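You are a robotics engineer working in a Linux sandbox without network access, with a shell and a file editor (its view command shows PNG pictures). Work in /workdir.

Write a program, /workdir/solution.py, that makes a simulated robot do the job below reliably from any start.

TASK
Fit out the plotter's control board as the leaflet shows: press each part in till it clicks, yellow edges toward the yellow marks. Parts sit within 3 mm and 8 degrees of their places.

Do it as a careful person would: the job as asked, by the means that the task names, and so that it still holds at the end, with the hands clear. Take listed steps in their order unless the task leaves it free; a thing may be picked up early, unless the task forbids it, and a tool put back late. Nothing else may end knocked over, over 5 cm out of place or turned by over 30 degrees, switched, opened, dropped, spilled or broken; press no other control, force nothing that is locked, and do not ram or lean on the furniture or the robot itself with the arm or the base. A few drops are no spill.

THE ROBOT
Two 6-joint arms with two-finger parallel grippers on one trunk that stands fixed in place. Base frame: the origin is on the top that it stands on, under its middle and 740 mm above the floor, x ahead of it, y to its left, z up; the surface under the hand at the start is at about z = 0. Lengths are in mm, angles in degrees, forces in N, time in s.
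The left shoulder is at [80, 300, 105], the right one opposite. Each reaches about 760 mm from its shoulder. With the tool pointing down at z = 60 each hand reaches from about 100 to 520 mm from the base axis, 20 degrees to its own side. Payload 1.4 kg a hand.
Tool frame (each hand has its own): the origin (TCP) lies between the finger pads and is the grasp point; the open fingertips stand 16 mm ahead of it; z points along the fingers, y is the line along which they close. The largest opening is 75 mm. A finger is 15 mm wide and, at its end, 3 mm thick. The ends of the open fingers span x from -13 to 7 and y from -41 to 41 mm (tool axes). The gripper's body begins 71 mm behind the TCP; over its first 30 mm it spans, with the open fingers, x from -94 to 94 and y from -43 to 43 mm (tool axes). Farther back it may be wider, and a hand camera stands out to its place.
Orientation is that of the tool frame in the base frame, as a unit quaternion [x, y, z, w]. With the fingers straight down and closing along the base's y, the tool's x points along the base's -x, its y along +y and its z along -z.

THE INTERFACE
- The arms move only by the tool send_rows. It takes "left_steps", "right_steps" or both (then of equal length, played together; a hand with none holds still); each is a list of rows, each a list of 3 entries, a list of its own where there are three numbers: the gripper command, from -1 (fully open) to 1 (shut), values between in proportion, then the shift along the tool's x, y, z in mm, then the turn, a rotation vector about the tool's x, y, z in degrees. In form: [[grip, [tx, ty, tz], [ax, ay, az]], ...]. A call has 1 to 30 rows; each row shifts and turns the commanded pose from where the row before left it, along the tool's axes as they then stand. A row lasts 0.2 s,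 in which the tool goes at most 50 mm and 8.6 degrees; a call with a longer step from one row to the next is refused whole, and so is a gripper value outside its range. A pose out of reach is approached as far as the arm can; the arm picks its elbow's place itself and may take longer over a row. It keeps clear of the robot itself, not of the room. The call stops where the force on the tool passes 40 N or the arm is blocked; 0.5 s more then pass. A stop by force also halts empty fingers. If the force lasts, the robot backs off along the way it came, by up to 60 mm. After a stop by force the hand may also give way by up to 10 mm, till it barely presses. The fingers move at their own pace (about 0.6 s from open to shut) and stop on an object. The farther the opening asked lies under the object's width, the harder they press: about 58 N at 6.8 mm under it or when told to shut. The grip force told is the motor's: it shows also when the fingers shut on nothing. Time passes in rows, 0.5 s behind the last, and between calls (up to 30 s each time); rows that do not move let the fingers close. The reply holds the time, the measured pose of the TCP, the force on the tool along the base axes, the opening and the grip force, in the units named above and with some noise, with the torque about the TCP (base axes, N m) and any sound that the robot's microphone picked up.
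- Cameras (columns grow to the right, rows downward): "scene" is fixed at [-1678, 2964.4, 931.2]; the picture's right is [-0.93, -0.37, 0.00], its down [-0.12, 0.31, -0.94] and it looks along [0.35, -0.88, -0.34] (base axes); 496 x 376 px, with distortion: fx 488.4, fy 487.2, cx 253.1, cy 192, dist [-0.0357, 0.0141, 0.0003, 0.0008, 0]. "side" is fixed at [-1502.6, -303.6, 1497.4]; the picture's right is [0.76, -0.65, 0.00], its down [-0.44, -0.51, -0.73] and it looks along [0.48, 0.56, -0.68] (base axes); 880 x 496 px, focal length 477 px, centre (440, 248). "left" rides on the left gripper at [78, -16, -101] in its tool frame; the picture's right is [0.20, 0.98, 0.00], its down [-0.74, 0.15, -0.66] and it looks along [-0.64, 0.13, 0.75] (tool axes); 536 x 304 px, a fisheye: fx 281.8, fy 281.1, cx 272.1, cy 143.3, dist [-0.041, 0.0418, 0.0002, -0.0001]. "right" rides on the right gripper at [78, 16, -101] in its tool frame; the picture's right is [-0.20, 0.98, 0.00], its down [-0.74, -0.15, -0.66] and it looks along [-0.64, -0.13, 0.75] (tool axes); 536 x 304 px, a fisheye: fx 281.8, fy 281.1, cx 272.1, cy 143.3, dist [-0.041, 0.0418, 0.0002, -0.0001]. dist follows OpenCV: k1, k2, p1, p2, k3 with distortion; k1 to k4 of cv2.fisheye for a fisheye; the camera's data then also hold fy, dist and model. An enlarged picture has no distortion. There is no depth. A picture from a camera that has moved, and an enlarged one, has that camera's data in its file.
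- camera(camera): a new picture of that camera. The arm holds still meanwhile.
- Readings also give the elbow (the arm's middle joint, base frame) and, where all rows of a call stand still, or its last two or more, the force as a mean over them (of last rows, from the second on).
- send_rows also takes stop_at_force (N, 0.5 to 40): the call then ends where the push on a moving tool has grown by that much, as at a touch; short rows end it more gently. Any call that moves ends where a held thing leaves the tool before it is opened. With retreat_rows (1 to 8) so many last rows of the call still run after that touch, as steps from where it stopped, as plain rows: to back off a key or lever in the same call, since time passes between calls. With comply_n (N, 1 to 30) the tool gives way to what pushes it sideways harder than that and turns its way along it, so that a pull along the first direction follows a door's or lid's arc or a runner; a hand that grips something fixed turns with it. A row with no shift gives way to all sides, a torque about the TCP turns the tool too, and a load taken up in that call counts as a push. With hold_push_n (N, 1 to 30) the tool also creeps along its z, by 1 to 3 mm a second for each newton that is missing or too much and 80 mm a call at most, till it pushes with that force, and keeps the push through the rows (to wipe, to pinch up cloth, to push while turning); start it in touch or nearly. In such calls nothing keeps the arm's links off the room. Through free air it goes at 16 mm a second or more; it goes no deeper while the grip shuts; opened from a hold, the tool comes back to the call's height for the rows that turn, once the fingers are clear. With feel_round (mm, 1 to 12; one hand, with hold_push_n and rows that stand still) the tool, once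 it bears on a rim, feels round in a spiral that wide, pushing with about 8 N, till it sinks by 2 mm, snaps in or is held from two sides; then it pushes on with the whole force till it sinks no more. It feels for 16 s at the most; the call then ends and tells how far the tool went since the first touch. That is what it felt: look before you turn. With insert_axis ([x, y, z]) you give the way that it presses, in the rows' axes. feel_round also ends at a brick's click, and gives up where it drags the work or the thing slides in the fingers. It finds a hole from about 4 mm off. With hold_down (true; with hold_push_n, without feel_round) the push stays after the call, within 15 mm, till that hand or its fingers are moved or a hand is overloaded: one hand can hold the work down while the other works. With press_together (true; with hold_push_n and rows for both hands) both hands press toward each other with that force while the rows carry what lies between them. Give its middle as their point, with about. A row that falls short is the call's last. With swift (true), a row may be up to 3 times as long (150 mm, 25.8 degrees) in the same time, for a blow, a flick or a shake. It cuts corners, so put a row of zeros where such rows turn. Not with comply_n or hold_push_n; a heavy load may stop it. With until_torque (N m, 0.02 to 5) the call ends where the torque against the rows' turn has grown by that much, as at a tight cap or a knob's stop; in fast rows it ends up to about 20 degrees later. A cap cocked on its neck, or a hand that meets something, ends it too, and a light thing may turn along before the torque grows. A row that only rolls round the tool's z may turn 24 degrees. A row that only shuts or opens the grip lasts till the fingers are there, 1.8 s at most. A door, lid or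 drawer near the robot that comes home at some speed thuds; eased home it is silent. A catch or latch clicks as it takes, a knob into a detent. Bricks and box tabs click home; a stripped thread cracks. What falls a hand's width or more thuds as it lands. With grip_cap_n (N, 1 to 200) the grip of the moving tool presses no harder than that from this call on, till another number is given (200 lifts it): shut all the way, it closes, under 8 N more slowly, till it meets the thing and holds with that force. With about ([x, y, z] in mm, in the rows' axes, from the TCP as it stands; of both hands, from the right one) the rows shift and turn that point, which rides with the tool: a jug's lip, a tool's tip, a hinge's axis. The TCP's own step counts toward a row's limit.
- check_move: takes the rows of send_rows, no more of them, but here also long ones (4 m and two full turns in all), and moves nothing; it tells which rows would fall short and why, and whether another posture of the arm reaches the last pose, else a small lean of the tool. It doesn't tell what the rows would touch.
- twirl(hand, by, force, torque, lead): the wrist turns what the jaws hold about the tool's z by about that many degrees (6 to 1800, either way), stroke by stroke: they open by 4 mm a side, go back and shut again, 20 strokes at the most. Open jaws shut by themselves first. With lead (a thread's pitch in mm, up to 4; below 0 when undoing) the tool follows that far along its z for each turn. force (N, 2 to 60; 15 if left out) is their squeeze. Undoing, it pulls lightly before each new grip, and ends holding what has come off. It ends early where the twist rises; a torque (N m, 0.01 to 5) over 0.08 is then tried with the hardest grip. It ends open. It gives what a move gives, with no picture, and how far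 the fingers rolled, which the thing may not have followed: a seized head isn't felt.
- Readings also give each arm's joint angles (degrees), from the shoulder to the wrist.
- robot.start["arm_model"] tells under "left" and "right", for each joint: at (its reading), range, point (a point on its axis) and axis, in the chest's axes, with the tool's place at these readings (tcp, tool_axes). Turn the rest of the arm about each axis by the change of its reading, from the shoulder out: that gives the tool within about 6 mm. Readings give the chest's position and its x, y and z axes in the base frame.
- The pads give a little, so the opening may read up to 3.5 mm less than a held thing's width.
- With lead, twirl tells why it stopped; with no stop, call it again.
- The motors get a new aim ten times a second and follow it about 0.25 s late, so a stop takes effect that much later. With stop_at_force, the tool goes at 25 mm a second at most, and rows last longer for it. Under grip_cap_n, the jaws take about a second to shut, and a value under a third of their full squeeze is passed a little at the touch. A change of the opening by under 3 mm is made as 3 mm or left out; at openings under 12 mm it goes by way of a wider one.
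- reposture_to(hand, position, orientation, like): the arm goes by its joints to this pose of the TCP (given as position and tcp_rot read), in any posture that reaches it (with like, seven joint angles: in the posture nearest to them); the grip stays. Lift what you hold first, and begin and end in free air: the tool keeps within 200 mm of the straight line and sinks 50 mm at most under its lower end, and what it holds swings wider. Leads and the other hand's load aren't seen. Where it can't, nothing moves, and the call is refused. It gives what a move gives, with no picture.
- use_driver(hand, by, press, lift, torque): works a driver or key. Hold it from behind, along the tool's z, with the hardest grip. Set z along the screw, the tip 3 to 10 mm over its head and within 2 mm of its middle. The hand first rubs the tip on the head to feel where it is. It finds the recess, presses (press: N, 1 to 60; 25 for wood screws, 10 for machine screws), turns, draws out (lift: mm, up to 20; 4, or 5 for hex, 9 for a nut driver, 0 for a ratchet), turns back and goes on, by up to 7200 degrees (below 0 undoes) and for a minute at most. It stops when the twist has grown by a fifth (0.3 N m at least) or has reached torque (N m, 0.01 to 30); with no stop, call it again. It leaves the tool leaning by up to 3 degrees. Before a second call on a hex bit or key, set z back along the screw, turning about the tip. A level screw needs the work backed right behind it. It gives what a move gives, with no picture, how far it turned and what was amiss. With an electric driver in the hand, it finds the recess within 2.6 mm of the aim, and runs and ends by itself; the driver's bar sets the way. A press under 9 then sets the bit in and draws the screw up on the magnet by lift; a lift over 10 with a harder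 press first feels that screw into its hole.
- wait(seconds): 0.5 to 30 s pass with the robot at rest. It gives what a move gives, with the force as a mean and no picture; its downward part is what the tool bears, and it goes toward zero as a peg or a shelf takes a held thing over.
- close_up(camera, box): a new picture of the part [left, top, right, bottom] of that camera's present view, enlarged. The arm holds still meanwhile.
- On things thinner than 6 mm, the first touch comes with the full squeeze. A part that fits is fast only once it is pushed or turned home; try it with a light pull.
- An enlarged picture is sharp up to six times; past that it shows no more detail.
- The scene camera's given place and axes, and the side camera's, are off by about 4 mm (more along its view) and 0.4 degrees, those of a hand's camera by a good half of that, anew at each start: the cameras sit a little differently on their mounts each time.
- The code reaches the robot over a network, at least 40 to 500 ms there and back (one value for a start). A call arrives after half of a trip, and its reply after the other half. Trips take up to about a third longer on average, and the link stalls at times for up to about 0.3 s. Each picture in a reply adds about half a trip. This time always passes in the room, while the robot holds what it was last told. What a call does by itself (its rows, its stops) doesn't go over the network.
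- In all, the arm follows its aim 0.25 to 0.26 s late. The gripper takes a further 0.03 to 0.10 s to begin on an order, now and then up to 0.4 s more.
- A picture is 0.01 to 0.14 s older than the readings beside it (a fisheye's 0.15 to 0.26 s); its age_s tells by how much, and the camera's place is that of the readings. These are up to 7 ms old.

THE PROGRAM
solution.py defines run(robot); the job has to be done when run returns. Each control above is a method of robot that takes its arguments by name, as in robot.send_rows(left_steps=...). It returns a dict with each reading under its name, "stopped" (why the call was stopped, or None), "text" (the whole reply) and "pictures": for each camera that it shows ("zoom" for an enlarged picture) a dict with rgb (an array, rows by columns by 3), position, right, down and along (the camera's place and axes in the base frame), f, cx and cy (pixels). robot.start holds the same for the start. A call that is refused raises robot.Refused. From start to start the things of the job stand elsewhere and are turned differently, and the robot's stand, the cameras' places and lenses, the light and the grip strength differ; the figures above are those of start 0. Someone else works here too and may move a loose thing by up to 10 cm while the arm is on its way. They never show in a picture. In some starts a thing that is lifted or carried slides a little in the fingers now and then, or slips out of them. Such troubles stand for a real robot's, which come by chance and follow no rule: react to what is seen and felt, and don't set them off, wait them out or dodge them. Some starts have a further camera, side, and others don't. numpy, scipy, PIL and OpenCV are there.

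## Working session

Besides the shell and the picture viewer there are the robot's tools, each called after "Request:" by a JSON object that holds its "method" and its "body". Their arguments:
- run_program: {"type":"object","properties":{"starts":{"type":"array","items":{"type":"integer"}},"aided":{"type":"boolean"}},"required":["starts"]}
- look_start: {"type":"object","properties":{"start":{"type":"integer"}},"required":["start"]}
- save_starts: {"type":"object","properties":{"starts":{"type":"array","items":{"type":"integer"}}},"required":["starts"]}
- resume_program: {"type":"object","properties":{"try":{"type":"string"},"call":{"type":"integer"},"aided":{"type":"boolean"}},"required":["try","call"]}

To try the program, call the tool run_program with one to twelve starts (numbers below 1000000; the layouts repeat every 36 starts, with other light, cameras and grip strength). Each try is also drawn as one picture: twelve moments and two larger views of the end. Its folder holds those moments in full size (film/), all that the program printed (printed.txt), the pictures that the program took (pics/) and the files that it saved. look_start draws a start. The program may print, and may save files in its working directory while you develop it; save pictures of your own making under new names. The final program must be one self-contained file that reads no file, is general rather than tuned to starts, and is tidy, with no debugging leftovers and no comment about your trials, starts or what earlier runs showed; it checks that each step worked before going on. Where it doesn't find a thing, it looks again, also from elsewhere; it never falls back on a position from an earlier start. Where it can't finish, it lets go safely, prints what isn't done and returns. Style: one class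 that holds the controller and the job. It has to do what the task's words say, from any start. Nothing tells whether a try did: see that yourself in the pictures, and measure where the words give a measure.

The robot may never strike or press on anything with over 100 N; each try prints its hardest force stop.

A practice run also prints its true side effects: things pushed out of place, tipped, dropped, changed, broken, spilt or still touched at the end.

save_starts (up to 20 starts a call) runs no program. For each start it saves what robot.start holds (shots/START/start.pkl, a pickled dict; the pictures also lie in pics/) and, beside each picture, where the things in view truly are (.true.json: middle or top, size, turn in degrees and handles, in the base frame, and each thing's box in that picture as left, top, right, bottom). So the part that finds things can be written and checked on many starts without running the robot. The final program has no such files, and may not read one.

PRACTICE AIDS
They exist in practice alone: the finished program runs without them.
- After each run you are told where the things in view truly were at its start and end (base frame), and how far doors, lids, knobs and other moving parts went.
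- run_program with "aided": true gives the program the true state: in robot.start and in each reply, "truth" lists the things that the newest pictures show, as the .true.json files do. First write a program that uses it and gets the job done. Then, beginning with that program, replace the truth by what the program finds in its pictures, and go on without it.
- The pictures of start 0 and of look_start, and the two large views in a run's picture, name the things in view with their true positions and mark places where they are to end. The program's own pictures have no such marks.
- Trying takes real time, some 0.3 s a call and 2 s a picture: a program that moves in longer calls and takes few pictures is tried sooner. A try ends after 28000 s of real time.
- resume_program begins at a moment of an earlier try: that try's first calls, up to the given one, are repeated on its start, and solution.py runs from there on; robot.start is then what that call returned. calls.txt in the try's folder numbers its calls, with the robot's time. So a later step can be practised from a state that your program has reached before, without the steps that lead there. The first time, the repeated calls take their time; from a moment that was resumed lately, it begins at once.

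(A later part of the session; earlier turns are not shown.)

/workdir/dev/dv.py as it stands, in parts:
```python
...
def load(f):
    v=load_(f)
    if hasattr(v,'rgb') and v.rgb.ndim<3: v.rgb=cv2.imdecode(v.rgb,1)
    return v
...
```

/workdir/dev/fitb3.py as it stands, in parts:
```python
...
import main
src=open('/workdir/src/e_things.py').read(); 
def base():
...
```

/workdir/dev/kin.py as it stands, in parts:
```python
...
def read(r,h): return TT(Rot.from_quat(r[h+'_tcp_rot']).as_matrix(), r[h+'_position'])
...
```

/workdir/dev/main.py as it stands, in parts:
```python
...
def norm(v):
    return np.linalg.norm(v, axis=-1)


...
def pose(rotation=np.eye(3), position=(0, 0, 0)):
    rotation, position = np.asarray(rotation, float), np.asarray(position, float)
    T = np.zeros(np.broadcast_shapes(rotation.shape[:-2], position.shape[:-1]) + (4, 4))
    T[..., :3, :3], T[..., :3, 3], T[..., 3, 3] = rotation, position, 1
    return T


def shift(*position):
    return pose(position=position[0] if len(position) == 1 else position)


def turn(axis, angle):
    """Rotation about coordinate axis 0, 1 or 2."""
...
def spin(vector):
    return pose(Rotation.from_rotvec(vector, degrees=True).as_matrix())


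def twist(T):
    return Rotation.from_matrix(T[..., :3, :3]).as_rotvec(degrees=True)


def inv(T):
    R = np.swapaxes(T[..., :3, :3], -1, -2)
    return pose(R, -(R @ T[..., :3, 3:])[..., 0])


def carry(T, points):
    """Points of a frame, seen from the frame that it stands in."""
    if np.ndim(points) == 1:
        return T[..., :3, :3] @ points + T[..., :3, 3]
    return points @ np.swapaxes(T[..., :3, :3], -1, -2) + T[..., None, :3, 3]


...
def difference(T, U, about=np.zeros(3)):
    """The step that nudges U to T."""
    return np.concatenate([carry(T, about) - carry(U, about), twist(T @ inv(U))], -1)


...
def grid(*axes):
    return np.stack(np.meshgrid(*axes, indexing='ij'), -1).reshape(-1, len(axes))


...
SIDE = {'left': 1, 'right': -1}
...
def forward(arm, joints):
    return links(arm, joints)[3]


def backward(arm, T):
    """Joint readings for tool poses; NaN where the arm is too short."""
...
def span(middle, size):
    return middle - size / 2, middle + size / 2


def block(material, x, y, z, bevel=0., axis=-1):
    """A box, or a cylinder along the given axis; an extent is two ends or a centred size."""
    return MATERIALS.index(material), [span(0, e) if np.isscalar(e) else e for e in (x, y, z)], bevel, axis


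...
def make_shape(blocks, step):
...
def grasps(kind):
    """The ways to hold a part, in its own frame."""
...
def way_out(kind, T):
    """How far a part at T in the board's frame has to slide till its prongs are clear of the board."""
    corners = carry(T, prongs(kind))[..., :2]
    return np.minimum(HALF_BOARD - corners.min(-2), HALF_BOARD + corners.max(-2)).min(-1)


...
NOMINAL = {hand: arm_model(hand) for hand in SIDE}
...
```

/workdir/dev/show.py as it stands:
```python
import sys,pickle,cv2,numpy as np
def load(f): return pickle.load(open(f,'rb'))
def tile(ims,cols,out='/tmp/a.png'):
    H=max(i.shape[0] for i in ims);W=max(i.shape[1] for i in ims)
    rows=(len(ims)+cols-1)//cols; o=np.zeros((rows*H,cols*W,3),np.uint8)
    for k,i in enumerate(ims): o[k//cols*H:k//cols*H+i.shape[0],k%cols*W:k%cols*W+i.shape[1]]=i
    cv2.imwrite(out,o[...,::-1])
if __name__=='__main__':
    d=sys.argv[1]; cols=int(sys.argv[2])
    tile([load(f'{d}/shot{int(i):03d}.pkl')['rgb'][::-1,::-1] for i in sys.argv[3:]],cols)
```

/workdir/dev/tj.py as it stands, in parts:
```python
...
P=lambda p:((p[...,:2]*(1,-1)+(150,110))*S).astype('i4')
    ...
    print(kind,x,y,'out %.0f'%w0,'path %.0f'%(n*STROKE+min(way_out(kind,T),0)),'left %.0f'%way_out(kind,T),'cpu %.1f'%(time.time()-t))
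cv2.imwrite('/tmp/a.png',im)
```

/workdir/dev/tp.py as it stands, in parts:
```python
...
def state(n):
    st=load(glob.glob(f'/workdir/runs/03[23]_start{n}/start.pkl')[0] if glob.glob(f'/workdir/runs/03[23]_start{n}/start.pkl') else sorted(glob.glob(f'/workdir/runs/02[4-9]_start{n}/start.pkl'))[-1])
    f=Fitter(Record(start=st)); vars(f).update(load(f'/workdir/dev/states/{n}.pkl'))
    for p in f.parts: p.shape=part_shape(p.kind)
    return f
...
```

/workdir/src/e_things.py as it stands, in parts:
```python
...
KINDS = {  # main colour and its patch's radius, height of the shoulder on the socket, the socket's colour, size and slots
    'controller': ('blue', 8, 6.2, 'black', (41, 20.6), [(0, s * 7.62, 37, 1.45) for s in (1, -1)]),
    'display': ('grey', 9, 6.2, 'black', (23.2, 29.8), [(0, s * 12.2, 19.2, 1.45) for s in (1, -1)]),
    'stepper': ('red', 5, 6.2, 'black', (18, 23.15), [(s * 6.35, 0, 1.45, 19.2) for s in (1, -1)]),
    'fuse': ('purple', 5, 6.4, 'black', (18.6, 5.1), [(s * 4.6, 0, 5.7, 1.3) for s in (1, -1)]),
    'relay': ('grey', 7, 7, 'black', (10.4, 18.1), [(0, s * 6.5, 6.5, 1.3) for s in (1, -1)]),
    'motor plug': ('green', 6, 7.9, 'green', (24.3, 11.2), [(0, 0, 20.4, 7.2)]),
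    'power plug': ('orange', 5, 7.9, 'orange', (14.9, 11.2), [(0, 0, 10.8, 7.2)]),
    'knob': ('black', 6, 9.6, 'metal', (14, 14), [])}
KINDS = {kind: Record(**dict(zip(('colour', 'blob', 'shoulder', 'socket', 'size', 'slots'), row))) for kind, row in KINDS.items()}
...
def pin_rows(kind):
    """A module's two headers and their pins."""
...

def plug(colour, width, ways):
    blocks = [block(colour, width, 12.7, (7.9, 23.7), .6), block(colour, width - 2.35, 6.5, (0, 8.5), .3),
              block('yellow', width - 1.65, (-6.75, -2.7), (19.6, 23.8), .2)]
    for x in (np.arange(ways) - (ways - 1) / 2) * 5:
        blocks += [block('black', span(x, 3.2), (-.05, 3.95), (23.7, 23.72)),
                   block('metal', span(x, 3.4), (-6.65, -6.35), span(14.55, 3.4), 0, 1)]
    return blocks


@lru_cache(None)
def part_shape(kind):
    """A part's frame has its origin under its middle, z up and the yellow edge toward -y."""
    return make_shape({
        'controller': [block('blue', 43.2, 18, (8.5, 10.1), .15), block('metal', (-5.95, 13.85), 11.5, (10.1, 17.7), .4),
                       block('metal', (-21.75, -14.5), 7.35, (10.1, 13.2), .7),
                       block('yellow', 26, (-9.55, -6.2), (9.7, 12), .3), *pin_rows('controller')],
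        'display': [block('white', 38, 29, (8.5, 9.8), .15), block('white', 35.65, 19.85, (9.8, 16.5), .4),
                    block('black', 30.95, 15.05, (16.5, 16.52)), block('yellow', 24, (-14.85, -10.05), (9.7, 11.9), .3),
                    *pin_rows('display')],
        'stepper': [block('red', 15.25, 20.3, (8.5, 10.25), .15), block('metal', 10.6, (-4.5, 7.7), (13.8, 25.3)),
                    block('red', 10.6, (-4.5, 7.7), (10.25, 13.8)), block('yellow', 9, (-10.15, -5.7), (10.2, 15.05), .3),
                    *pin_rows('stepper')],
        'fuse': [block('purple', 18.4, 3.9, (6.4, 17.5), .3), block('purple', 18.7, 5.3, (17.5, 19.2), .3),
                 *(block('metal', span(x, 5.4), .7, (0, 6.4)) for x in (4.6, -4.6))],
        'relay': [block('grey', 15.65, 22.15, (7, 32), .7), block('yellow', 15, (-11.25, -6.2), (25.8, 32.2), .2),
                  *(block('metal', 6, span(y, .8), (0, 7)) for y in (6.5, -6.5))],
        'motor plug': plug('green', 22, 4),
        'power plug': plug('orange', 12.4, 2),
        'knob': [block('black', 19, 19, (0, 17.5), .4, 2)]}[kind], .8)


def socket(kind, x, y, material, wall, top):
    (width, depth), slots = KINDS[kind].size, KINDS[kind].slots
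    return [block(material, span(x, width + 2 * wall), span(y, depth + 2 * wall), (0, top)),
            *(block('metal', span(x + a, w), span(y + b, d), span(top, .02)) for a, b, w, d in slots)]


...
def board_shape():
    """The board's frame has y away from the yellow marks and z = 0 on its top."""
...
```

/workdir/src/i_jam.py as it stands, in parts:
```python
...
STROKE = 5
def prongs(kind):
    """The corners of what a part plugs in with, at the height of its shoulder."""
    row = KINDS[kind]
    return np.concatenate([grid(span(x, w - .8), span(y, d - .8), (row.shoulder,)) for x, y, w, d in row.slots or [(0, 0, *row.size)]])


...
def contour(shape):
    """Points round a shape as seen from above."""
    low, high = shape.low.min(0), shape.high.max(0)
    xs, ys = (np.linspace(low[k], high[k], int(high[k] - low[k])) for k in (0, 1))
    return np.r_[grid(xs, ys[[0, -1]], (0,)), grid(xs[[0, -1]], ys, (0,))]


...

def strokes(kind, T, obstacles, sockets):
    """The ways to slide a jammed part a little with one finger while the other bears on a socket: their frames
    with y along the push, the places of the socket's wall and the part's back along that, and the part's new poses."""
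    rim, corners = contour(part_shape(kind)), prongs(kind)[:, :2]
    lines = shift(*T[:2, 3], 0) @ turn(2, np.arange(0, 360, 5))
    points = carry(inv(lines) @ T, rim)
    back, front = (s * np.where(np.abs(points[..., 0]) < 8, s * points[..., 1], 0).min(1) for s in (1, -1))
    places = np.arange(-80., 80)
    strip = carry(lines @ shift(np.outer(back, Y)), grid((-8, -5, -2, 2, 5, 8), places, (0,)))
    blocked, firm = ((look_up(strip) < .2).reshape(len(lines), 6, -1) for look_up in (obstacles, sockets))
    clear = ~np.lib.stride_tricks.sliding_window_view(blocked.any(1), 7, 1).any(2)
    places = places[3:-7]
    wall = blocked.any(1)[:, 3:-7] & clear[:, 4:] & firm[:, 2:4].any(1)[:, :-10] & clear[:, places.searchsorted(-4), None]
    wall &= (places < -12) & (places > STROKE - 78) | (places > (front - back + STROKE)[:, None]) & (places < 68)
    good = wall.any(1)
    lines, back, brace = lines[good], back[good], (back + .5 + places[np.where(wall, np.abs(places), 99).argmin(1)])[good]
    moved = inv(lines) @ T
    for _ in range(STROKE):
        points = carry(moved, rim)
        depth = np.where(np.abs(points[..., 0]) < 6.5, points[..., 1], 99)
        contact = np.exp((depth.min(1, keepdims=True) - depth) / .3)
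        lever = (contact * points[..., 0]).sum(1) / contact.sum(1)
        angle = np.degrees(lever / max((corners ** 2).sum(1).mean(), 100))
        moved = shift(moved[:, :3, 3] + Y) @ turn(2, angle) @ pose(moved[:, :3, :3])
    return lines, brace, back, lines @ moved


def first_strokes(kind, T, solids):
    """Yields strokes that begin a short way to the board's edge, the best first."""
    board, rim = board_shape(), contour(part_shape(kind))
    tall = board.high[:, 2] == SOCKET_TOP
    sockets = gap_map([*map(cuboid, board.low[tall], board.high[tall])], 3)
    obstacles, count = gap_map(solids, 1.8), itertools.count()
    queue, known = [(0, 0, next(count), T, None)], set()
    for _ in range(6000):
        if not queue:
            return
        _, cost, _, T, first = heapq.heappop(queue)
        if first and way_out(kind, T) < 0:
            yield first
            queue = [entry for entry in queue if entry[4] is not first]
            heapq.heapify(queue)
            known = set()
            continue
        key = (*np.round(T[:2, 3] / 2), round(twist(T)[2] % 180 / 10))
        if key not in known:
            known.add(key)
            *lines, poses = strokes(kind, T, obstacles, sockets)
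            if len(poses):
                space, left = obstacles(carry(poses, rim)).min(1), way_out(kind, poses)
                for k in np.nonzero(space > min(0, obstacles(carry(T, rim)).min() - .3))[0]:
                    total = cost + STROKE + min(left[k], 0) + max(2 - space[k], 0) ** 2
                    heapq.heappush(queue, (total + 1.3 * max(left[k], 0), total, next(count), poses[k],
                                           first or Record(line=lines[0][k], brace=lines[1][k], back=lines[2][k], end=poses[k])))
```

```bash
cd /workdir; cat dev/harness.py dev/run_full.py dev/exp_stroke.py dev/ins.py dev/tp.py src/build.py
```

```text
import os,sys,pickle,time,json,traceback
os.environ['OMP_NUM_THREADS']='1'
from main import *
import main
cv2.setNumThreads(1)
np.set_printoptions(suppress=True,precision=1,linewidth=200)
NAMES={'controller module':'controller','display module':'display','stepper driver module':'stepper','purple fuse':'fuse','relay':'relay','motor plug':'motor plug','power plug':'power plug','menu knob':'knob'}
class Tap:
    def __init__(s,robot,dev): s.robot=robot; s.dev=dev; s.start=robot.start; s.Refused=robot.Refused; s.calls=0; s.f=open('moves.pkl','wb')
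    def __getattr__(s,name):
        def call(**k):
            s.calls+=1
            try: r=getattr(s.robot,name)(**k)
            except s.Refused as e: s.dev.log('  REFUSED',name,str(e)[:150]); raise
            for t in r.get('truth') or []: s.dev.see(t)
            s.dev.last_truth=r.get('truth') or s.dev.last_truth
            if name=='check_move':
                if 'would meet' in r['text']: s.dev.log('  check:',r['text'][:150])
            elif name not in('camera','close_up'):
                pickle.dump((s.calls,name,k,{a:b for a,b in r.items() if a not in('pictures',)},{h:c.copy() for h,c in s.dev.command.items()}),s.f); s.f.flush()
                odd=[l for l in r['text'].split('\n') if not l.startswith(('time','left_','right_','chest','stops so far','left joints allow','right joints allow'))]
                if odd: s.dev.log('  >>',' | '.join(odd)[:200].replace('; the commanded pose is now the measured one',''))
            return r
        return call
def bare(v):
    return v and Record(**{**vars(v),'cache':{}})
def up(T): return T[2,:3]
_scored=main.scored; LAST=[]
def scored_(shape,view,found):
    r=_scored(shape,view,found); LAST.append(r); del LAST[:-60]; return r
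main.scored=scored_
_refine=main.refine; RLAST=[]
def refine_(*a,**k):
    r=_refine(*a,**k); RLAST.append(r); del RLAST[:-5]; return r
main.refine=refine_
def sc(r): return 'fit %.2f col %.2f yel %.0f sh %.2f n%d'%(r.fit,r.colour,r.yellow,r.share,r.count)
class Dev(Fitter):
    def see(s,t):
        s.known=[u for u in s.known if not(u['name']==t['name'] and norm(np.subtract(u['centre'],t['centre']))<4)]+[t]
    n=0; tag=''; last_truth=[]; stop_at=None
    def __init__(s,robot,state=None):
        s.logf=open('log.txt','w'); s.t0=time.time(); s.truth={}; s.fitsf=open('fits.pkl','wb')
        now=robot.start
        tap=Tap(robot,s)
        if state: tap.start=pickle.load(open(os.path.dirname(state)+'/start.pkl','rb'))
        s.known=list(tap.start.get('truth') or []); super().__init__(tap)
        pickle.dump({k:v for k,v in tap.start.items()},open('start.pkl','wb'))
        if state:
            s.load(state); tap.calls=s.calls_
            if 'left_position' in now: s.readings=now
    def log(s,*a):
        print(f"[{s.readings['time']:.0f} c{s.robot.calls} v{s.n-1}]",*a,file=s.logf,flush=True)
    def picture(s,hand,target=None,radius=0.):
        v=super().picture(hand,target,radius); v.n=s.n; v.tag=s.tag; v.target=target; v.mount=s.mount[hand].copy(); v.call=s.robot.calls; v.truth=s.last_truth
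        w=bare(v); w.rgb=cv2.imencode('.jpg',v.rgb,[1,97])[1]; w.blockers=s.masked(v).blockers[:len(v.blockers)]
        pickle.dump(w,open(f'view{s.n:03d}.pkl','wb')); s.n+=1
        return v
    def fitted(s,kind,T,**k): pickle.dump((s.n-1,kind,T.copy(),k),s.fitsf); s.fitsf.flush()
    def near_truth(s,kind,c,fresh=False):
        t=[t for t in (s.last_truth if fresh else s.known) if NAMES.get(t['name'])==kind]
        if not t: return '-'
        t=min(t,key=lambda t:norm(t['centre']-c)); return f"d{(c-t['centre']).round().astype(int)} tilt {t.get('tilt')} yaw {t.get('yaw')}"
    def pp(s,p): return f"{p.kind} {middle(p).round().astype(int)} up{up(p.T)} low {lowest(p.shape,p.T):.1f} y{p.yellow:.1f} | {s.near_truth(p.kind,middle(p))}"
    def calibrate(s):
        s.tag='calib'; super().calibrate(); s.log('calibrated',s.board[:2,3],len(s.sightings)); s.save('calib.pkl')
    def overlook(s,w):
        s.tag='over'; v=super().overlook(w); s.log('overlook',v.hand,v.eye[:3,3].round()); return v
    def examine(s,point,kinds,earlier):
        s.tag='exam'; p,e=super().examine(point,kinds,earlier)
        if p: s.fitted(p.kind,p.T)
        s.log('examine',point.round(),kinds,'best %.2f'%max(r.score for r in LAST[-8*len(kinds):]),s.pp(p) if p else 'NONE '+s.near_truth(kinds[0],point)); return p,e
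    def study(s,p):
        s.tag='study'; super().study(p); s.fitted(p.kind,p.T); s.log('  study','ok' if p.sure else 'FAILED',s.pp(p))
    def search(s,*a,**k):
        s.log('search',a); super().search(*a,**k); s.log('searched; missing',dict(s.missing()),'holders',list(s.holders))
    def track(s,hand,p,*a):
        s.tag='track'; T=p.T
        try: super().track(hand,p,*a)
        finally: s.fitted(p.kind,LAST[-1].T,prior=T); s.log('    track',sc(LAST[-1]),difference(p.T,T,p.shape.centre))
    def inspect(s,hand,p,*a):
        s.tag='inspect'; T=p.held
        try: return super().inspect(hand,p,*a)
        finally: s.fitted(p.kind,LAST[-1].T,held=p.held); s.log('    inspect',sc(LAST[-1]),difference(p.held,T,p.shape.centre),'y%.1f'%p.yellow)
    def take(s,hand,p,way):
        s.log('  take',hand,s.pp(p),'w %.1f cost %.0f'%(way.width,way.cost),'down %.2f'%(p.T@way.tool)[2,2]); super().take(hand,p,way)
    def clasp(s,hand,p,way):
        e=difference(s.tool(hand),p.T@way.tool)
        try: super().clasp(hand,p,way)
        finally: s.log('    clasp w %.1f/%.1f'%(s.width(hand),way.width),'err',e)
    def hand_over(s,p,way,j):
        s.log('  hand_over',p.hand,'w %.1f cost %.0f'%(way.width,way.cost),'angle %.0f'%np.degrees(np.arccos(inv(p.held)[:3,2]@way.tool[:3,2])),j.round()); super().hand_over(p,way,j)
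    def set_aside(s,p): s.log('  set_aside',p.kind); super().set_aside(p)
    def sight_socket(s,hand,seat):
        s.tag='seat'; v,B=super().sight_socket(hand,seat); s.fitted('board',B); s.pair=(getattr(s,'pair',[])+[(v,B,RLAST[-1].fit)])[-2:]; return v,B
    def sight_fit(s,p,seat,doubt):
        held=p.held
        try: g=super().sight_fit(p,seat,doubt)
        finally:
            (v0,B0,f0),(v1,B1,f1)=s.pair
            pickle.dump((v0.n,p.kind,p.T.copy(),{}),s.fitsf); s.fitted(p.kind,B1@inv(B0)@p.T)
        e=inv(g)@p.T
        s.log('    fit b %.2f %.2f p %.2f'%(f0,f1,RLAST[-1].fit),'rel',e[:3,3],twist(e),'held',difference(p.held,held,p.shape.centre)[:3],'F',s.readings[p.hand+'_force']); return g
    def watch(s,p,T):
        super().watch(p,T); c=carry(T,p.shape.centre); e=s.eye(OTHER[p.hand])[:3,3]-c; o=unit(carry(T@inv(p.held),s.mount[p.hand][:3,3])-c)
        s.log('    watch d %.0f el %.2f own el %.2f cos %.2f'%(norm(e),unit(e)[2],o[2],unit(e)@o))
    def bear(s,hand,j,force,*a,**k):
        r=super().bear(hand,j,force,*a,**k)
        if norm(force)>7: s.log('    bear',force,difference(s.tool(hand),forward(s.arm[hand],j))[:3],s.readings[hand+'_force'])
        return r
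    def insert(s,p,seat):
        s.log('  insert',p.hand,p.kind,'down %.2f'%(s.board@seat@inv(p.held))[2,2]); h=p.hand; r=super().insert(p,seat)
        s.log('  inserted',r)
        return r
    def advance(s,step):
        s.save(f'state{s.robot.calls:04d}.pkl'); s.log('STEP',step,STEPS[step][0],'cpu %.0f real %.0f'%(time.process_time(),time.time()-s.t0))
        try: super().advance(step)
        except Setback as e: s.log('  SETBACK',e,[f.name for f in traceback.extract_tb(e.__traceback__) if 'main' in f.filename]); raise
    def save(s,name):
        s.calls_=s.robot.calls
        d={k:v for k,v in vars(s).items() if k not in('robot','logf','fitsf','t0','pair')}
        d['readings']={k:v for k,v in s.readings.items() if k!='pictures'}
        d['parts']=[Record(**{**vars(p),'shape':None,'view':bare(p.view) if not p.sure else None}) for p in s.parts]; d['overviews']=[bare(v) for v in s.overviews]
        pickle.dump(d,open(name,'wb'))
    def load(s,name):
        if name in SIDE: return Fitter.load(s,name)
        vars(s).update(pickle.load(open(name,'rb')))
        for p in s.parts: p.shape=part_shape(p.kind)
def surveyed(robot,cls=Dev):
    f=cls(robot); index=json.load(open('/workdir/dev/states/index.json')); fl=float(robot.start['pictures']['scene']['position'][0])
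    f.number=next(k for k,v in index.items() if v==fl)
    keep={k:getattr(f,k) for k in('readings','command','unsure','grip','n')}
    f.load(f'/workdir/dev/states/{f.number}.pkl'); vars(f).update(keep)
    for h in SIDE: f.park(h)
    return f
def guarded(body,make=surveyed):
    def run(robot):
        f=make(robot)
        try: body(f)
        except Exception: f.log('EXC',traceback.format_exc()[-900:])
        f.log('END cpu %.0f real %.0f'%(time.process_time(),time.time()-f.t0))
    return run
import sys; sys.path.insert(0,'/workdir/dev')
from harness import *
def run(robot):
    f=Dev(robot)
    try: f.work()
    finally:
        f.log('END cpu %.0f real %.0f'%(time.process_time(),time.time()-f.t0))
        print('fitted',sorted(p.step for p in f.parts if p.step is not None))
import sys; sys.path.insert(0,'/workdir/dev')
from harness import *
def look(f,h,p):
    v=f.picture(h,middle(p),70)
    b=refine(board_shape(),[f.masked(v)],belief(f.board,2.5,.5),reaches=(10,6,4,3,2))
    w=f.masked(v,p); w.blockers=np.r_[w.blockers,near(placed(b.T,board_shape().solids),middle(p),40)]
    r=rated(p.shape,w,p.T,2.5,3); f.fitted('board',b.T); f.fitted(p.kind,r.T)
    sight=unit(carry(r.T,p.shape.centre)-v.eye[:3,3]); dz=-.8-carry(inv(b.T)@r.T,prongs(p.kind))[:,2].min()
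    T=inv(b.T)@shift(sight*dz/sight[2])@r.T; p.T=b.T@T
    f.log('look %.2f %.2f dz %.1f'%(b.fit,r.score,dz),T[:3,3],twist(T),[(u['centre'],u['yaw'],u.get('tilt')) for u in f.last_truth if NAMES.get(u['name'])==p.kind and norm(u['centre']-middle(p))<20])
    return b.T,T
def strokes_body(f):
    for p in list(f.parts):
        T=inv(f.board)@p.T
        if not(T[2,2]>.9 and way_out(p.kind,T)>0 and T[2,3]<-3): continue
        f.log('PART',f.pp(p)); h=f.face(middle(p))
        for n in range(2):
            B,T=look(f,h,p)
            solids=np.r_[board_shape().solids,placed(inv(B),f.lying(p))]
            s=next(first_strokes(p.kind,shift(*T[:2,3],0)@turn(2,twist(T)[2]),solids),None)
            if s is None: f.log('no plan'); break
            spread=s.brace<s.back
            a,b=(s.brace+7.5,s.back-7.5) if spread else (s.back-2.5,s.brace+2.5)
            tools=np.array([s.line@shift(0,(a+b)/2,TIP+.8)@turn(2,k)@turn(0,180) for k in (0,180)]); w=max(b-a,0)
            rm=room('left',B@tools,np.array([w,w]),f.things())
            opts=[(-min(rm[k],1)*20+60/max(slack(f.arm[g],q).min(),.01)+f.effort(g,q[1]),g,k) for g in SIDE for k in (0,1) for q in [backward(f.arm[g],np.array([B@tools[k],shift(0,0,45)@B@tools[k]]))] if slack(f.arm[g],q).min()>2]
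            _,h,k=min(opts); f.log('stroke dir',s.line[:2,1],'brace %.1f back %.1f'%(s.brace,s.back),'spread' if spread else 'close',h,k,rm,'w %.1f'%w)
            f.park(OTHER[h]); f.set_width(h,w); f.travel(h,backward(f.arm[h],shift(0,0,45)@B@tools[k]))
            f.glide(h,shift(0,0,24)@B@tools[k]); B,T2=look(f,h,p)
            f.glide(h,shift(0,0,20)@B@tools[k],8,.5); f.glide(h,B@tools[k],4,.5)
            f.log('down',difference(f.tool(h),B@tools[k],15*Z),f.readings[h+'_force'])
            f.bear(h,f.joints(h),-Z*(12 if spread else 4),3); T0=f.tool(h); f.log('bear',difference(f.tool(h),B@tools[k],15*Z),f.readings[h+'_force'])
            f.set_width(h,w+17 if spread else 0); t0=time.time()
            for i in range(7):
                f.readings=f.robot.wait(seconds=2 if i==0 else 30)
                f.log('  w',f.width(h),'g',f.readings[h+'_gripper_force'],(inv(s.line)@inv(B))[:3,:3]@difference(f.tool(h),T0,15*Z)[:3],difference(f.tool(h),T0)[3:],f.readings[h+'_force'],'real %.0f'%(time.time()-t0))
            f.anchor(h); f.set_width(h,max(f.width(h)+(-6 if spread else 6),0)); f.glide(h,shift(0,0,45)@f.tool(h))
        look(f,h,p); f.park(h)
        break
def body(f):
    if int(f.number) in (1,3,10,14): return strokes_body(f)
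    for step in {4:(0,1,5,6,7,11),6:(0,2,6,10,11),9:(11,1,0,2,7),16:(11,6,7,0,1)}[int(f.number)]:
        bad=0
        while bad<2 and not any(p.step==step for p in f.parts) and time.time()-f.t0<900:
            try: f.advance(step)
            except Setback:
                bad+=1
                with suppress(Setback): f.recover()
run=guarded(body)
import sys,re
for d in sys.argv[1:]:
    out=''
    for l in open(f'/workdir/runs/{d}/log.txt'):
        t=l.split('] ',1)[-1].strip()
        if t.startswith('insert '): out+='\n'+l.split(']')[0][1:]+' '+t+': '
        elif t.startswith('fit b'):
            m=re.search(r'rel \[(.*?)\] \[(.*?)\].*F \[(.*)\]',t); r=[float(x) for x in m[1].split()]; F=float(m[3].split(',')[2])
            if F>3.5: out+='(%.1f %.1f z%.1f) '%tuple(r)
        elif t.startswith('bear'): out+='P '
        elif t.startswith(('>>','inserted','SETBACK')): out+=t[:60]+' '
    print(d,out)
from dv import *
def state(n):
    st=load(glob.glob(f'/workdir/runs/03[23]_start{n}/start.pkl')[0] if glob.glob(f'/workdir/runs/03[23]_start{n}/start.pkl') else sorted(glob.glob(f'/workdir/runs/02[4-9]_start{n}/start.pkl'))[-1])
    f=Fitter(Record(start=st)); vars(f).update(load(f'/workdir/dev/states/{n}.pkl'))
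    for p in f.parts: p.shape=part_shape(p.kind)
    return f
if __name__=='__main__':
  print({k:len(grasps(k).cost) for k in KINDS})
  for n in map(int,sys.argv[1:]):
    f=state(n); out=[]; t=time.time(); f.parts_=list(f.parts)
    for step,(kind,x,y) in enumerate(STEPS):
        goals=f.board@seats_of(kind,x,y); ch=[p for p in f.loose() if p.kind==kind]
        if not ch: out.append(f'{kind[:4]}:none'); continue
        rel=f.relays(ch[0],goals); (c,h,w),p=min(((f.pickup(p,goals,rel),p) for p in ch),key=lambda a:a[0][0])
        out.append(f'{kind[:4]}:{c:.0f}'+(str(middle(p).round().astype(int).tolist())+'%.1f'%p.T[2,2] if c>80 else '')); p.T=goals[0]; p.step=step
    print(n,' '.join(out),'%.0fs'%(time.time()-t),flush=True)
import glob,sys
src=''.join(open(f).read().rstrip('\n')+'\n\n\n' for f in sorted(glob.glob('/workdir/src/[a-z]_*.py'))).rstrip('\n')+'\n'
src=src.replace('\n\n\n    # ---','\n\n    # ---')
src=src.replace('#LOOKS\n',open('/workdir/src/looks.txt').read())
open('/workdir/dev/main.py','w').write(src)
if len(sys.argv)>1: open('/workdir/solution.py','w').write(src)
```

```bash
cd /workdir; python3 - <<'E'
import re
s=open('src/e_things.py').read()
a=s.index("def plug(colour"); b=s.index("def socket(kind")
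s=s[:a]+'''def plug(colour, width, ways):
    blocks = [block(colour, width, 13, (8, 23.95), .6), block(colour, width - 2.35, 6.7, (0, 8.6), .3),
              block('yellow', width - 1.5, (-6.85, -2.65), (19.7, 24.05), .2)]
    for x in (np.arange(ways) - (ways - 1) / 2) * 5:
        blocks += [block('black', span(x, 3.3), span(2, 4.05), (23.95, 23.97)),
                   block('metal', span(x, 3.4), (-6.8, -6.5), span(14.65, 3.4), 0, 1)]
    return blocks


@lru_cache(None)
def part_shape(kind):
    """A part's frame has its origin under its middle, z up and the yellow edge toward -y."""
    return make_shape({
        'controller': [block('blue', 44, 18.4, (8.5, 10.1), .15), block('metal', (-6, 13.9), 11.9, (10.1, 18), .4),
                       block('metal', (-22.45, -14.4), 7.6, (10.1, 13.55), .7),
                       block('yellow', 26.15, (-9.6, -6.1), (8.8, 12.15), .3), *pin_rows('controller')],
        'display': [block('white', 38.2, 29.2, (8.5, 9.8), .15), block('white', 36, 20.05, (9.8, 16.7), .4),
                    block('black', 31.05, 15.05, (16.7, 16.72)), block('yellow', 24.05, (-14.8, -10), (8.7, 12.1), .3),
                    *pin_rows('display')],
        'stepper': [block('red', 15.25, 20.5, (8.5, 10.25), .15), block('metal', 11.2, (-4.55, 7.85), (13.9, 25.5)),
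                    block('red', 11.2, (-4.55, 7.85), (10.25, 13.9)), block('yellow', 9, (-10.2, -5.65), (10.1, 15.05), .3),
                    *pin_rows('stepper')],
        'fuse': [block('purple', 18.4, 3.9, (6.4, 17.5), .3), block('purple', 18.7, 5.3, (17.5, 19.2), .3),
                 *(block('metal', span(x, 5.4), .7, (0, 6.4)) for x in (4.6, -4.6))],
        'relay': [block('grey', 15.55, 22.2, (7, 31.95), .7), block('yellow', 14.8, (-11.35, -6.2), (25.9, 32.2), .2),
                  *(block('metal', 6.2, span(y, .8), (0, 7)) for y in (6.5, -6.5))],
        'motor plug': plug('green', 22.2, 4),
        'power plug': plug('orange', 12.65, 2),
        'knob': [block('black', 19, 19, (0, 17.5), .4, 2)]}[kind], .8)


'''+s[b:]
s=s.replace("('green', 6, 7.9,","('green', 6, 8,").replace("('orange', 5, 7.9,","('orange', 5, 8,")
open('src/e_things.py','w').write(s)
E
python3 src/build.py
grep -n -A14 "insert .*stepper" runs/035_start6/log.txt | cut -c1-170 | head -34; echo; grep -n -B6 -A8 "left the tool" runs/035_start16/log.txt | cut -c1-190 | head -24
cd dev; python3 - <<'E'
from tp import *
print({k:len(grasps(k).cost) for k in KINDS})
for n in range(20):
    f=state(n)
    for p in f.parts:
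        for k,H in f.holders.items():
            T=inv(H)@p.T; c=carry(T,p.shape.centre)
            if abs(c[0])<95 and abs(c[1])<66 and T[2,2]>.7: print(n,k,p.kind,T[:3,3].round(1),twist(T).round())
E
```

```text
32:[80 c54 v12]   insert right stepper down -0.86
33-[87 c57 v13]     inspect fit 0.58 col -0.46 yel -5 sh 0.51 n142 [ 1.8  2.3  2.3  1.7 -0.7  1.2] y5.2
34-[91 c59 v13]     watch d 271 el 0.45 own el 1.00 cos 0.37
35-[93 c62 v15]     fit b 0.92 0.86 p 0.65 rel [ 1.7 -0.2 20.1] [ 0.  -1.8 -0.2] held [-0.2  2.6  0.3] F [0.6, 1.0, 1.9]
36-[99 c69 v17]     fit b 0.92 0.85 p 0.63 rel [-2.  -0.3 12.2] [0.  1.  0.3] held [ 0.4 -0.1  0.1] F [-1.3, -4.1, -0.7]
37-[105 c76 v19]     fit b 0.91 0.84 p 0.66 rel [-0.  -0.3  5.7] [-0.5 -0.6 -0.9] held [ 0.1 -0.7 -0.2] F [0.0, 4.2, 0.5]
38-[108 c80 v21]     fit b 0.92 0.85 p 0.67 rel [-0.3  0.6  3.6] [ 0.2 -1.7  0.2] held [-0.   0.4  0.1] F [-0.8, -3.2, 5.2]
39-[111 c82 v21]     bear [ -0.  -0. -14.] [-2.6  0.6 -2.5] [0.6, 1.6, 15.2]
40-[113 c84 v21]     bear [ -0.  -0. -22.] [-3.4 -0.4 -5.9] [-0.5, -0.7, 20.6]
41-[113 c86 v21]   >> stopped in row 6 (right hand): the arm was blocked
42-[115 c86 v21]     bear [ -0.  -0. -29.] [ 2.8 -1.5  1.6] [-0.8, -3.1, 2.7]
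43-[122 c95 v23]     fit b 0.92 0.85 p 0.66 rel [ 1.9 -2.   3.4] [-1.3  0.4 -0.4] held [-0.5  0.6 -0. ] F [-0.4, -4.1, 0.1]
44-[128 c102 v25]     fit b 0.91 0.85 p 0.64 rel [-0.1 -5.4  2.2] [-2.9  0.3  0.2] held [0.  2.3 1.6] F [0.7, 0.1, -0.7]
45-[134 c109 v27]     fit b 0.92 0.84 p 0.60 rel [-0.1 -6.9  0.6] [-3.1  0.6  0.4] held [0.1 2.4 1.8] F [0.0, 0.6, -0.1]
46-[141 c116 v29]     fit b 0.91 0.84 p 0.64 rel [ 1.5 -2.8  2.6] [-1.7 -0.5 -0.3] held [-0.  -0.3  0.1] F [0.7, 2.2, -1.5]

58-[273 c211 v64]     fit b 0.87 0.83 p 0.77 rel [ 1.1 -0.1  8.4] [-0.3 -0.3 -0.1] held [-0.   0.   0.2] F [-0.4, 0.4, 0.2]
59-[280 c218 v66]     fit b 0.87 0.83 p 0.77 rel [-0.4 -0.   9. ] [ 0.1  0.1 -0.1] held [-0.  0. -0.] F [-1.6, -1.2, -0.4]
60-[284 c222 v68]     fit b 0.88 0.83 p 0.76 rel [-0.4  0.   5.8] [0.1 0.2 0.1] held [ 0.  -0.  -0.1] F [1.5, 1.5, 5.9]
61-[289 c225 v68]   inserted False
62-[289 c225 v68] STEP 6 relay cpu 24 real 295
63-[289 c225 v68]   insert right relay down -0.96
64:[296 c228 v68]   >> stopped in row 2 (right hand): the held thing left the tool
65-[297 c228 v68]   SETBACK the arm was stopped on its way ['advance', 'insert', 'travel', 'follow']
66-[298 c229 v68] STEP 6 relay cpu 24 real 301
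67-[298 c229 v68]   insert right relay down -0.96
68-[299 c230 v68]   SETBACK the part has left the fingers ['advance', 'insert', 'check_hold']
69-[299 c230 v68] search (array([ 282.5, -110.2,   80.1]),)
70-[303 c232 v69] overlook right [ 353. -132.  383.]
71-[306 c234 v70] examine [284. -90.  30.] ['relay'] best 0.99 relay [280 -95  32] up[0.3 1.  0.1] low 18.6 y1.0 | d[-1  1  0] tilt 81 yaw -90.0
72-[310 c236 v71]   study ok relay [283 -95  33] up[1.  0.  0.1] low 24.1 y3.0 | d[2 1 1] tilt 81 yaw -90.0
{'controller': 2282, 'display': 2973, 'stepper': 2854, 'fuse': 2663, 'relay': 6268, 'motor plug': 4859, 'power plug': 4127, 'knob': 1440}
5 0 controller [ 62.1 -16.4  12.8] [  -1.   -2. -134.]
7 0 controller [-67.6 -10.3  10.1] [-1. -0. 37.]
10 1 relay [54.2 19.9  7.6] [   2.   -1. -170.]
11 0 controller [68.7 49.   9.5] [ -1.  -0. 139.]
12 0 controller [71.  38.5 13.4] [-1. -0. -0.]
19 1 display [-56.1  -8.   10.4] [ -9.   1. -13.]
```

```bash
cd /workdir/dev; python3 - <<'E'
from dv import *
import glob
def moves(d):
    f=open(d+'/moves.pkl','rb')
    while True:
        try: yield pickle.load(f)
        except Exception: return
rows=[]
for d in sorted(glob.glob('/workdir/runs/0[2-3]*_start*')):
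    try: M_=list(moves(d))
    except Exception: continue
    for i,(c,name,k,r,cmd) in enumerate(M_):
        if name!='send_rows' or i==0: continue
        for h in SIDE:
            if h+'_steps' not in k: continue
            T=forward(NOMINAL[h],cmd[h]); st=k[h+'_steps']; bl='blocked' in r['text']
            if bl: st=st[:int(r['text'].split('stopped in row ')[1].split()[0])]
            for g,t,a in st: T=T@shift(t)@spin(a)
            rr=M_[i-1][3] if bl else r
            U=pose(Rotation.from_quat(rr[h+'_tcp_rot']).as_matrix(),rr[h+'_position'])
            e=difference(T,U); dq=backward(NOMINAL[h],T)-backward(NOMINAL[h],U)
            if bl or (not r['stopped'] and 'out of reach' not in r['text'] and not any(x in k for x in('hold_push_n','comply_n')) and (norm(e[:3])>32 or norm(e[3:])>8) and norm(e[:3])<150): rows.append((bl,round(norm(e[:3])),round(norm(e[3:])),dq.round().tolist(),np.round(rr[h+'_force']).tolist(),d[-12:],c,len(st)))
for r in sorted([r for r in rows if r[0]])[:12]: print(*r)
print()
for r in sorted([r for r in rows if not r[0]],key=lambda r:-r[1])[:7]: print(*r)
for r in sorted([r for r in rows if not r[0]],key=lambda r:-r[2])[:5]: print(*r)
E
```

```text
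True 0 0 [0.0, 0.0, 0.0, -0.0, 0.0, 0.0] [-3.0, 10.0, 21.0] s/025_start1 1556 15
True 0 0 [0.0, 0.0, -0.0, 0.0, 0.0, 0.0] [-2.0, 6.0, 22.0] s/025_start1 1586 15
True 0 0 [0.0, 0.0, -0.0, 0.0, 0.0, 0.0] [-2.0, 8.0, 20.0] s/025_start1 1618 15
True 167 30 [-0.0, 11.0, 5.0, 8.0, -19.0, 0.0] [1.0, 0.0, 23.0] s/035_start6 126 6
True 168 29 [-0.0, 10.0, 7.0, 6.0, -19.0, 0.0] [-0.0, -1.0, 21.0] s/035_start6 86 6

False 128 22 [-0.0, 7.0, 5.0, 4.0, -14.0, 0.0] [-0.0, -1.0, 21.0] s/035_start6 84 6
False 127 22 [-0.0, 8.0, 4.0, 6.0, -14.0, 0.0] [1.0, 0.0, 23.0] s/035_start6 124 6
False 84 14 [-0.0, 5.0, 3.0, 3.0, -9.0, -0.0] [1.0, 2.0, 15.0] s/035_start6 82 6
False 84 14 [-0.0, 5.0, 3.0, 3.0, -9.0, 0.0] [1.0, 1.0, 15.0] s/035_start6 122 6
False 77 6 [1.0, -7.0, -7.0, 7.0, 2.0, 1.0] [-2.0, 7.0, -32.0] s/029_start2 34 3
False 67 5 [1.0, -6.0, -6.0, 7.0, 2.0, 1.0] [-2.0, 8.0, -29.0] s/029_start2 32 3
False 66 12 [-0.0, 5.0, 3.0, 4.0, -0.0, -0.0] [-1.0, -1.0, 21.0] s/035_start6 420 5
False 128 22 [-0.0, 7.0, 5.0, 4.0, -14.0, 0.0] [-0.0, -1.0, 21.0] s/035_start6 84 6
False 127 22 [-0.0, 8.0, 4.0, 6.0, -14.0, 0.0] [1.0, 0.0, 23.0] s/035_start6 124 6
False 61 15 [7.0, 19.0, -38.0, 25.0, 6.0, -9.0] [-4.0, 3.0, -1.0] s/020_start5 11 30
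False 59 15 [7.0, 19.0, -39.0, 26.0, 7.0, -8.0] [-3.0, 2.0, -0.0] s/020_start5 12 2
False 84 14 [-0.0, 5.0, 3.0, 3.0, -9.0, -0.0] [1.0, 2.0, 15.0] s/035_start6 82 6
```

```bash
cd /workdir/dev; cat tj.py; cat > tj2.py <<'E'
from tp import *
from matplotlib import use
E
python3 - <<'E'
from tp import *
im=[]
for n in range(20):
    f=state(n); J=[p for p in f.parts for T in [inv(f.board)@p.T] if T[2,2]>.9 and way_out(p.kind,T)>0 and T[2,3]<-3]
    if not J: continue
    I=np.full((200,280,3),255,'u1'); P=lambda q:(np.c_[q[:,0]+140,100-q[:,1]]*16).astype('i4')
    b=board_shape()
    for lo,hi in zip(b.low,b.high):
        if hi[2]>1 or hi[2]==0: cv2.polylines(I,[cv2.convexHull(P(grid(*zip(lo[:2],hi[:2]))))],True,(0,0,0),1,16,4)
    for p in f.parts:
        c=carry(inv(f.board)@p.T,p.shape.corners)
        cv2.polylines(I,[cv2.convexHull(P(c))],True,(0,0,255) if any(p is q for q in J) else (255,150,0),1,16,4)
    cv2.putText(I,str(n),(3,14),0,.5,(0,0,0)); im.append(I)
    print(n,[(p.kind[:5],(inv(f.board)@p.T)[:3,3].round().astype(int).tolist()) for p in J])
while len(im)%4: im.append(im[0]*0)
cv2.imwrite('/tmp/a.png',np.vstack([np.hstack(im[i:i+4]) for i in range(0,len(im),4)]))
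E
rm tj2.py
```

```text
from dv import *
cases=[('controller',39,53,127),('motor plug',-63,-11,209),('stepper',-17.5,-22.8,160),('motor plug',92,-19,117),('motor plug',-4,27,-30),('power plug',15,62,-109),('motor plug',-13,69,117),('motor plug',-38,30,5),('motor plug',5,-16,168),('controller',-70,80,-93),('display',125,57,30),('motor plug',111,56,110),('motor plug',75,-7,-136),('power plug',77,19,42),('motor plug',-67,-24,-8),('motor plug',39,67,50),('motor plug',-21,-43,155)]
S=2.4; im=np.full((int(220*S),int(300*S),3),255,'u1'); b=board_shape()
P=lambda p:((p[...,:2]*(1,-1)+(150,110))*S).astype('i4')
for lo,hi in zip(b.low,b.high):
    if hi[2]>1 or hi[2]==0: cv2.rectangle(im,tuple(P(lo).tolist()),tuple(P(hi).tolist()),(0,0,0),1)
rng=np.random.default_rng(1)
for kind,x,y,a in cases:
    T=shift(x,y,0)@turn(2,a); w0=way_out(kind,T); t=time.time(); col=rng.integers(0,220,3).tolist(); n=0
    cv2.polylines(im,[cv2.convexHull(P(carry(T,contour(part_shape(kind)))))],True,col,2)
    while way_out(kind,T)>0 and n<40:
        s=next(first_strokes(kind,T,b.solids),None)
        if s is None: break
        cv2.line(im,tuple(P(T[:3,3]).tolist()),tuple(P(s.end[:3,3]).tolist()),col,2)
        T=s.end; n+=1
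    cv2.polylines(im,[cv2.convexHull(P(carry(T,contour(part_shape(kind)))))],True,col,1)
    print(kind,x,y,'out %.0f'%w0,'path %.0f'%(n*STROKE+min(way_out(kind,T),0)),'left %.0f'%way_out(kind,T),'cpu %.1f'%(time.time()-t))
cv2.imwrite('/tmp/a.png',im)
0 [('displ', [-7, 79, -6])]
1 [('contr', [39, 53, -4])]
2 [('motor', [-63, -11, -6]), ('stepp', [-19, -22, -7])]
3 [('motor', [93, -19, -6])]
5 [('motor', [-4, 27, -7])]
7 [('power', [15, 62, -8])]
8 [('motor', [-13, 69, -7]), ('motor', [-38, 30, -7])]
10 [('motor', [5, -16, -8]), ('contr', [-70, 80, -5])]
11 [('displ', [124, 57, -6])]
13 [('motor', [110, 55, -8])]
14 [('motor', [75, -7, -8])]
15 [('displ', [-5, 70, -11])]
17 [('power', [77, 19, -7]), ('motor', [-67, -24, -8]), ('motor', [39, 67, -6])]
18 [('motor', [-21, -43, -7])]
```

View /tmp/a.png

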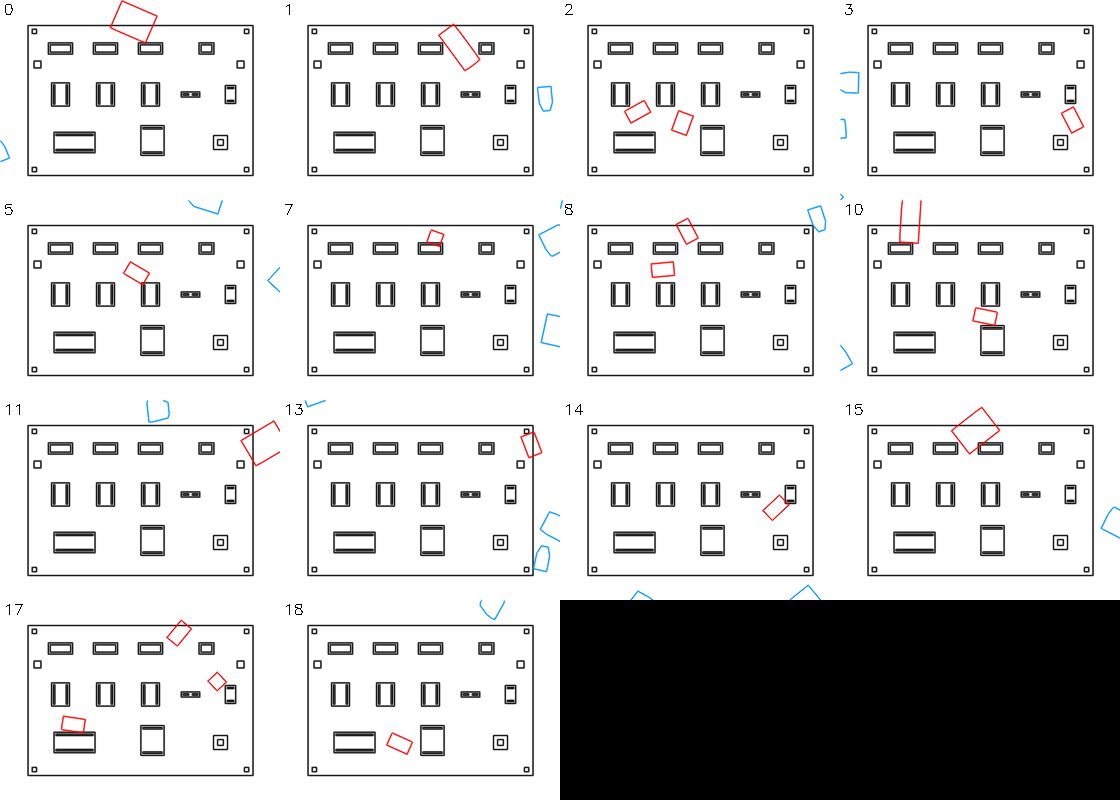

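```bash
cd /workdir; python3 - <<'E'
s=open('src/i_jam.py').read()
a=s.index("def strokes(kind")
s=s[:a]+'''def strokes(kind, T, obstacles, sockets):
    """The ways to slide a jammed part a little with one finger while the other bears on a socket: their frames
    with y along the push, the places of the socket's wall and the part's back along that, and the part's new poses."""
    rim, corners, places = contour(part_shape(kind)), prongs(kind)[:, :2], np.arange(-80., 80)
    angle, aside = grid(np.arange(0, 360, 7.5), (0, -4.5, 4.5)).T
    lines = shift(*T[:2, 3], 0) @ turn(2, angle) @ shift(np.outer(aside, X))
    points = carry(inv(lines) @ T, rim)
    back, front = (s * np.where(np.abs(points[..., 0]) < 8, s * points[..., 1], 0).min(1) for s in (1, -1))
    strip = carry(lines @ shift(np.outer(back, Y)), grid((-8, -5, -2, 2, 5, 8), places, (0,)))
    blocked, firm = ((look_up(strip) < .2).reshape(len(lines), 6, -1) for look_up in (obstacles, sockets))
    clear = ~np.lib.stride_tricks.sliding_window_view(blocked.any(1), 7, 1).any(2)
    places = places[3:-7]
    wall = blocked.any(1)[:, 3:-7] & clear[:, 4:] & firm[:, 2:4].any(1)[:, 3:-7] & (places < -12) & (places > STROKE - 76)
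    wall |= blocked.any(1)[:, 4:-6] & clear[:, 5:].any(1, keepdims=True) & False
    return lines


'''
E
sed -n '/^def strokes/,/^def first/p' src/i_jam.py | sed -n 8,14p
```

```text
    places = np.arange(-80., 80)
    strip = carry(lines @ shift(np.outer(back, Y)), grid((-8, -5, -2, 2, 5, 8), places, (0,)))
    blocked, firm = ((look_up(strip) < .2).reshape(len(lines), 6, -1) for look_up in (obstacles, sockets))
    clear = ~np.lib.stride_tricks.sliding_window_view(blocked.any(1), 7, 1).any(2)
    places = places[3:-7]
    wall = blocked.any(1)[:, 3:-7] & clear[:, 4:] & firm[:, 2:4].any(1)[:, :-10] & clear[:, places.searchsorted(-4), None]
    wall &= (places < -12) & (places > STROKE - 78) | (places > (front - back + STROKE)[:, None]) & (places < 68)
```

```bash
cd /workdir; python3 - <<'E'
s=open('src/i_jam.py').read()
s=s.replace("""    lines = shift(*T[:2, 3], 0) @ turn(2, np.arange(0, 360, 5))
""","""    angles, asides = grid(np.arange(0, 360, 7.5), (0, -4.5, 4.5)).T
    lines = shift(*T[:2, 3], 0) @ turn(2, angles) @ shift(np.outer(asides, X))
""")
s=s.replace("lever = (contact * points[..., 0]).sum(1) / contact.sum(1)","lever = (contact * points[..., 0]).sum(1) / contact.sum(1) - moved[:, 0, 3]")
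s=s.replace("    return lines, brace, back, lines @ moved","    return lines, brace, back, np.abs(asides[good]) / 4, lines @ moved")
s=s.replace("*lines, poses = strokes(kind, T, obstacles, sockets)","lines, brace, back, risk, poses = strokes(kind, T, obstacles, sockets)")
s=s.replace("total = cost + STROKE + min(left[k], 0) + max(2 - space[k], 0) ** 2","total = cost + STROKE + min(left[k], 0) + max(2 - space[k], 0) ** 2 + risk[k]")
s=s.replace("Record(line=lines[0][k], brace=lines[1][k], back=lines[2][k], end=poses[k])","Record(line=lines[k], brace=brace[k], back=back[k], end=poses[k])")
s=s.replace("total + 1.3 * max(left[k], 0)","total + 1.6 * max(left[k], 0)")
open('src/i_jam.py','w').write(s)
E
python3 src/build.py; cd dev; timeout 500 python3 tj.py
```

```text
controller 39 53 out 41 path 39 left -1 cpu 1.0
motor plug -63 -11 out 60 path 62 left -3 cpu 1.9
stepper -17.5 -22.8 out 63 path 64 left -1 cpu 2.0
motor plug 92 -19 out 28 path 29 left -1 cpu 0.9
motor plug -4 27 out 56 path 70 left -0 cpu 8.7
power plug 15 62 out 19 path 30 left -5 cpu 1.0
motor plug -13 69 out 16 path 16 left -4 cpu 0.4
motor plug -38 30 out 49 path 0 left 49 cpu 5.7
motor plug 5 -16 out 64 path 83 left -2 cpu 3.3
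controller -70 80 out 13 path 15 left -0 cpu 0.2
display 125 57 out 2 path 1 left -4 cpu 0.1
motor plug 111 56 out 8 path 5 left -5 cpu 0.2
motor plug 75 -7 out 47 path 49 left -1 cpu 1.1
power plug 77 19 out 41 path 47 left -3 cpu 1.1
motor plug -67 -24 out 56 path 58 left -2 cpu 1.4
motor plug 39 67 out 18 path 12 left -3 cpu 0.3
motor plug -21 -43 out 39 path 37 left -3 cpu 0.8
```

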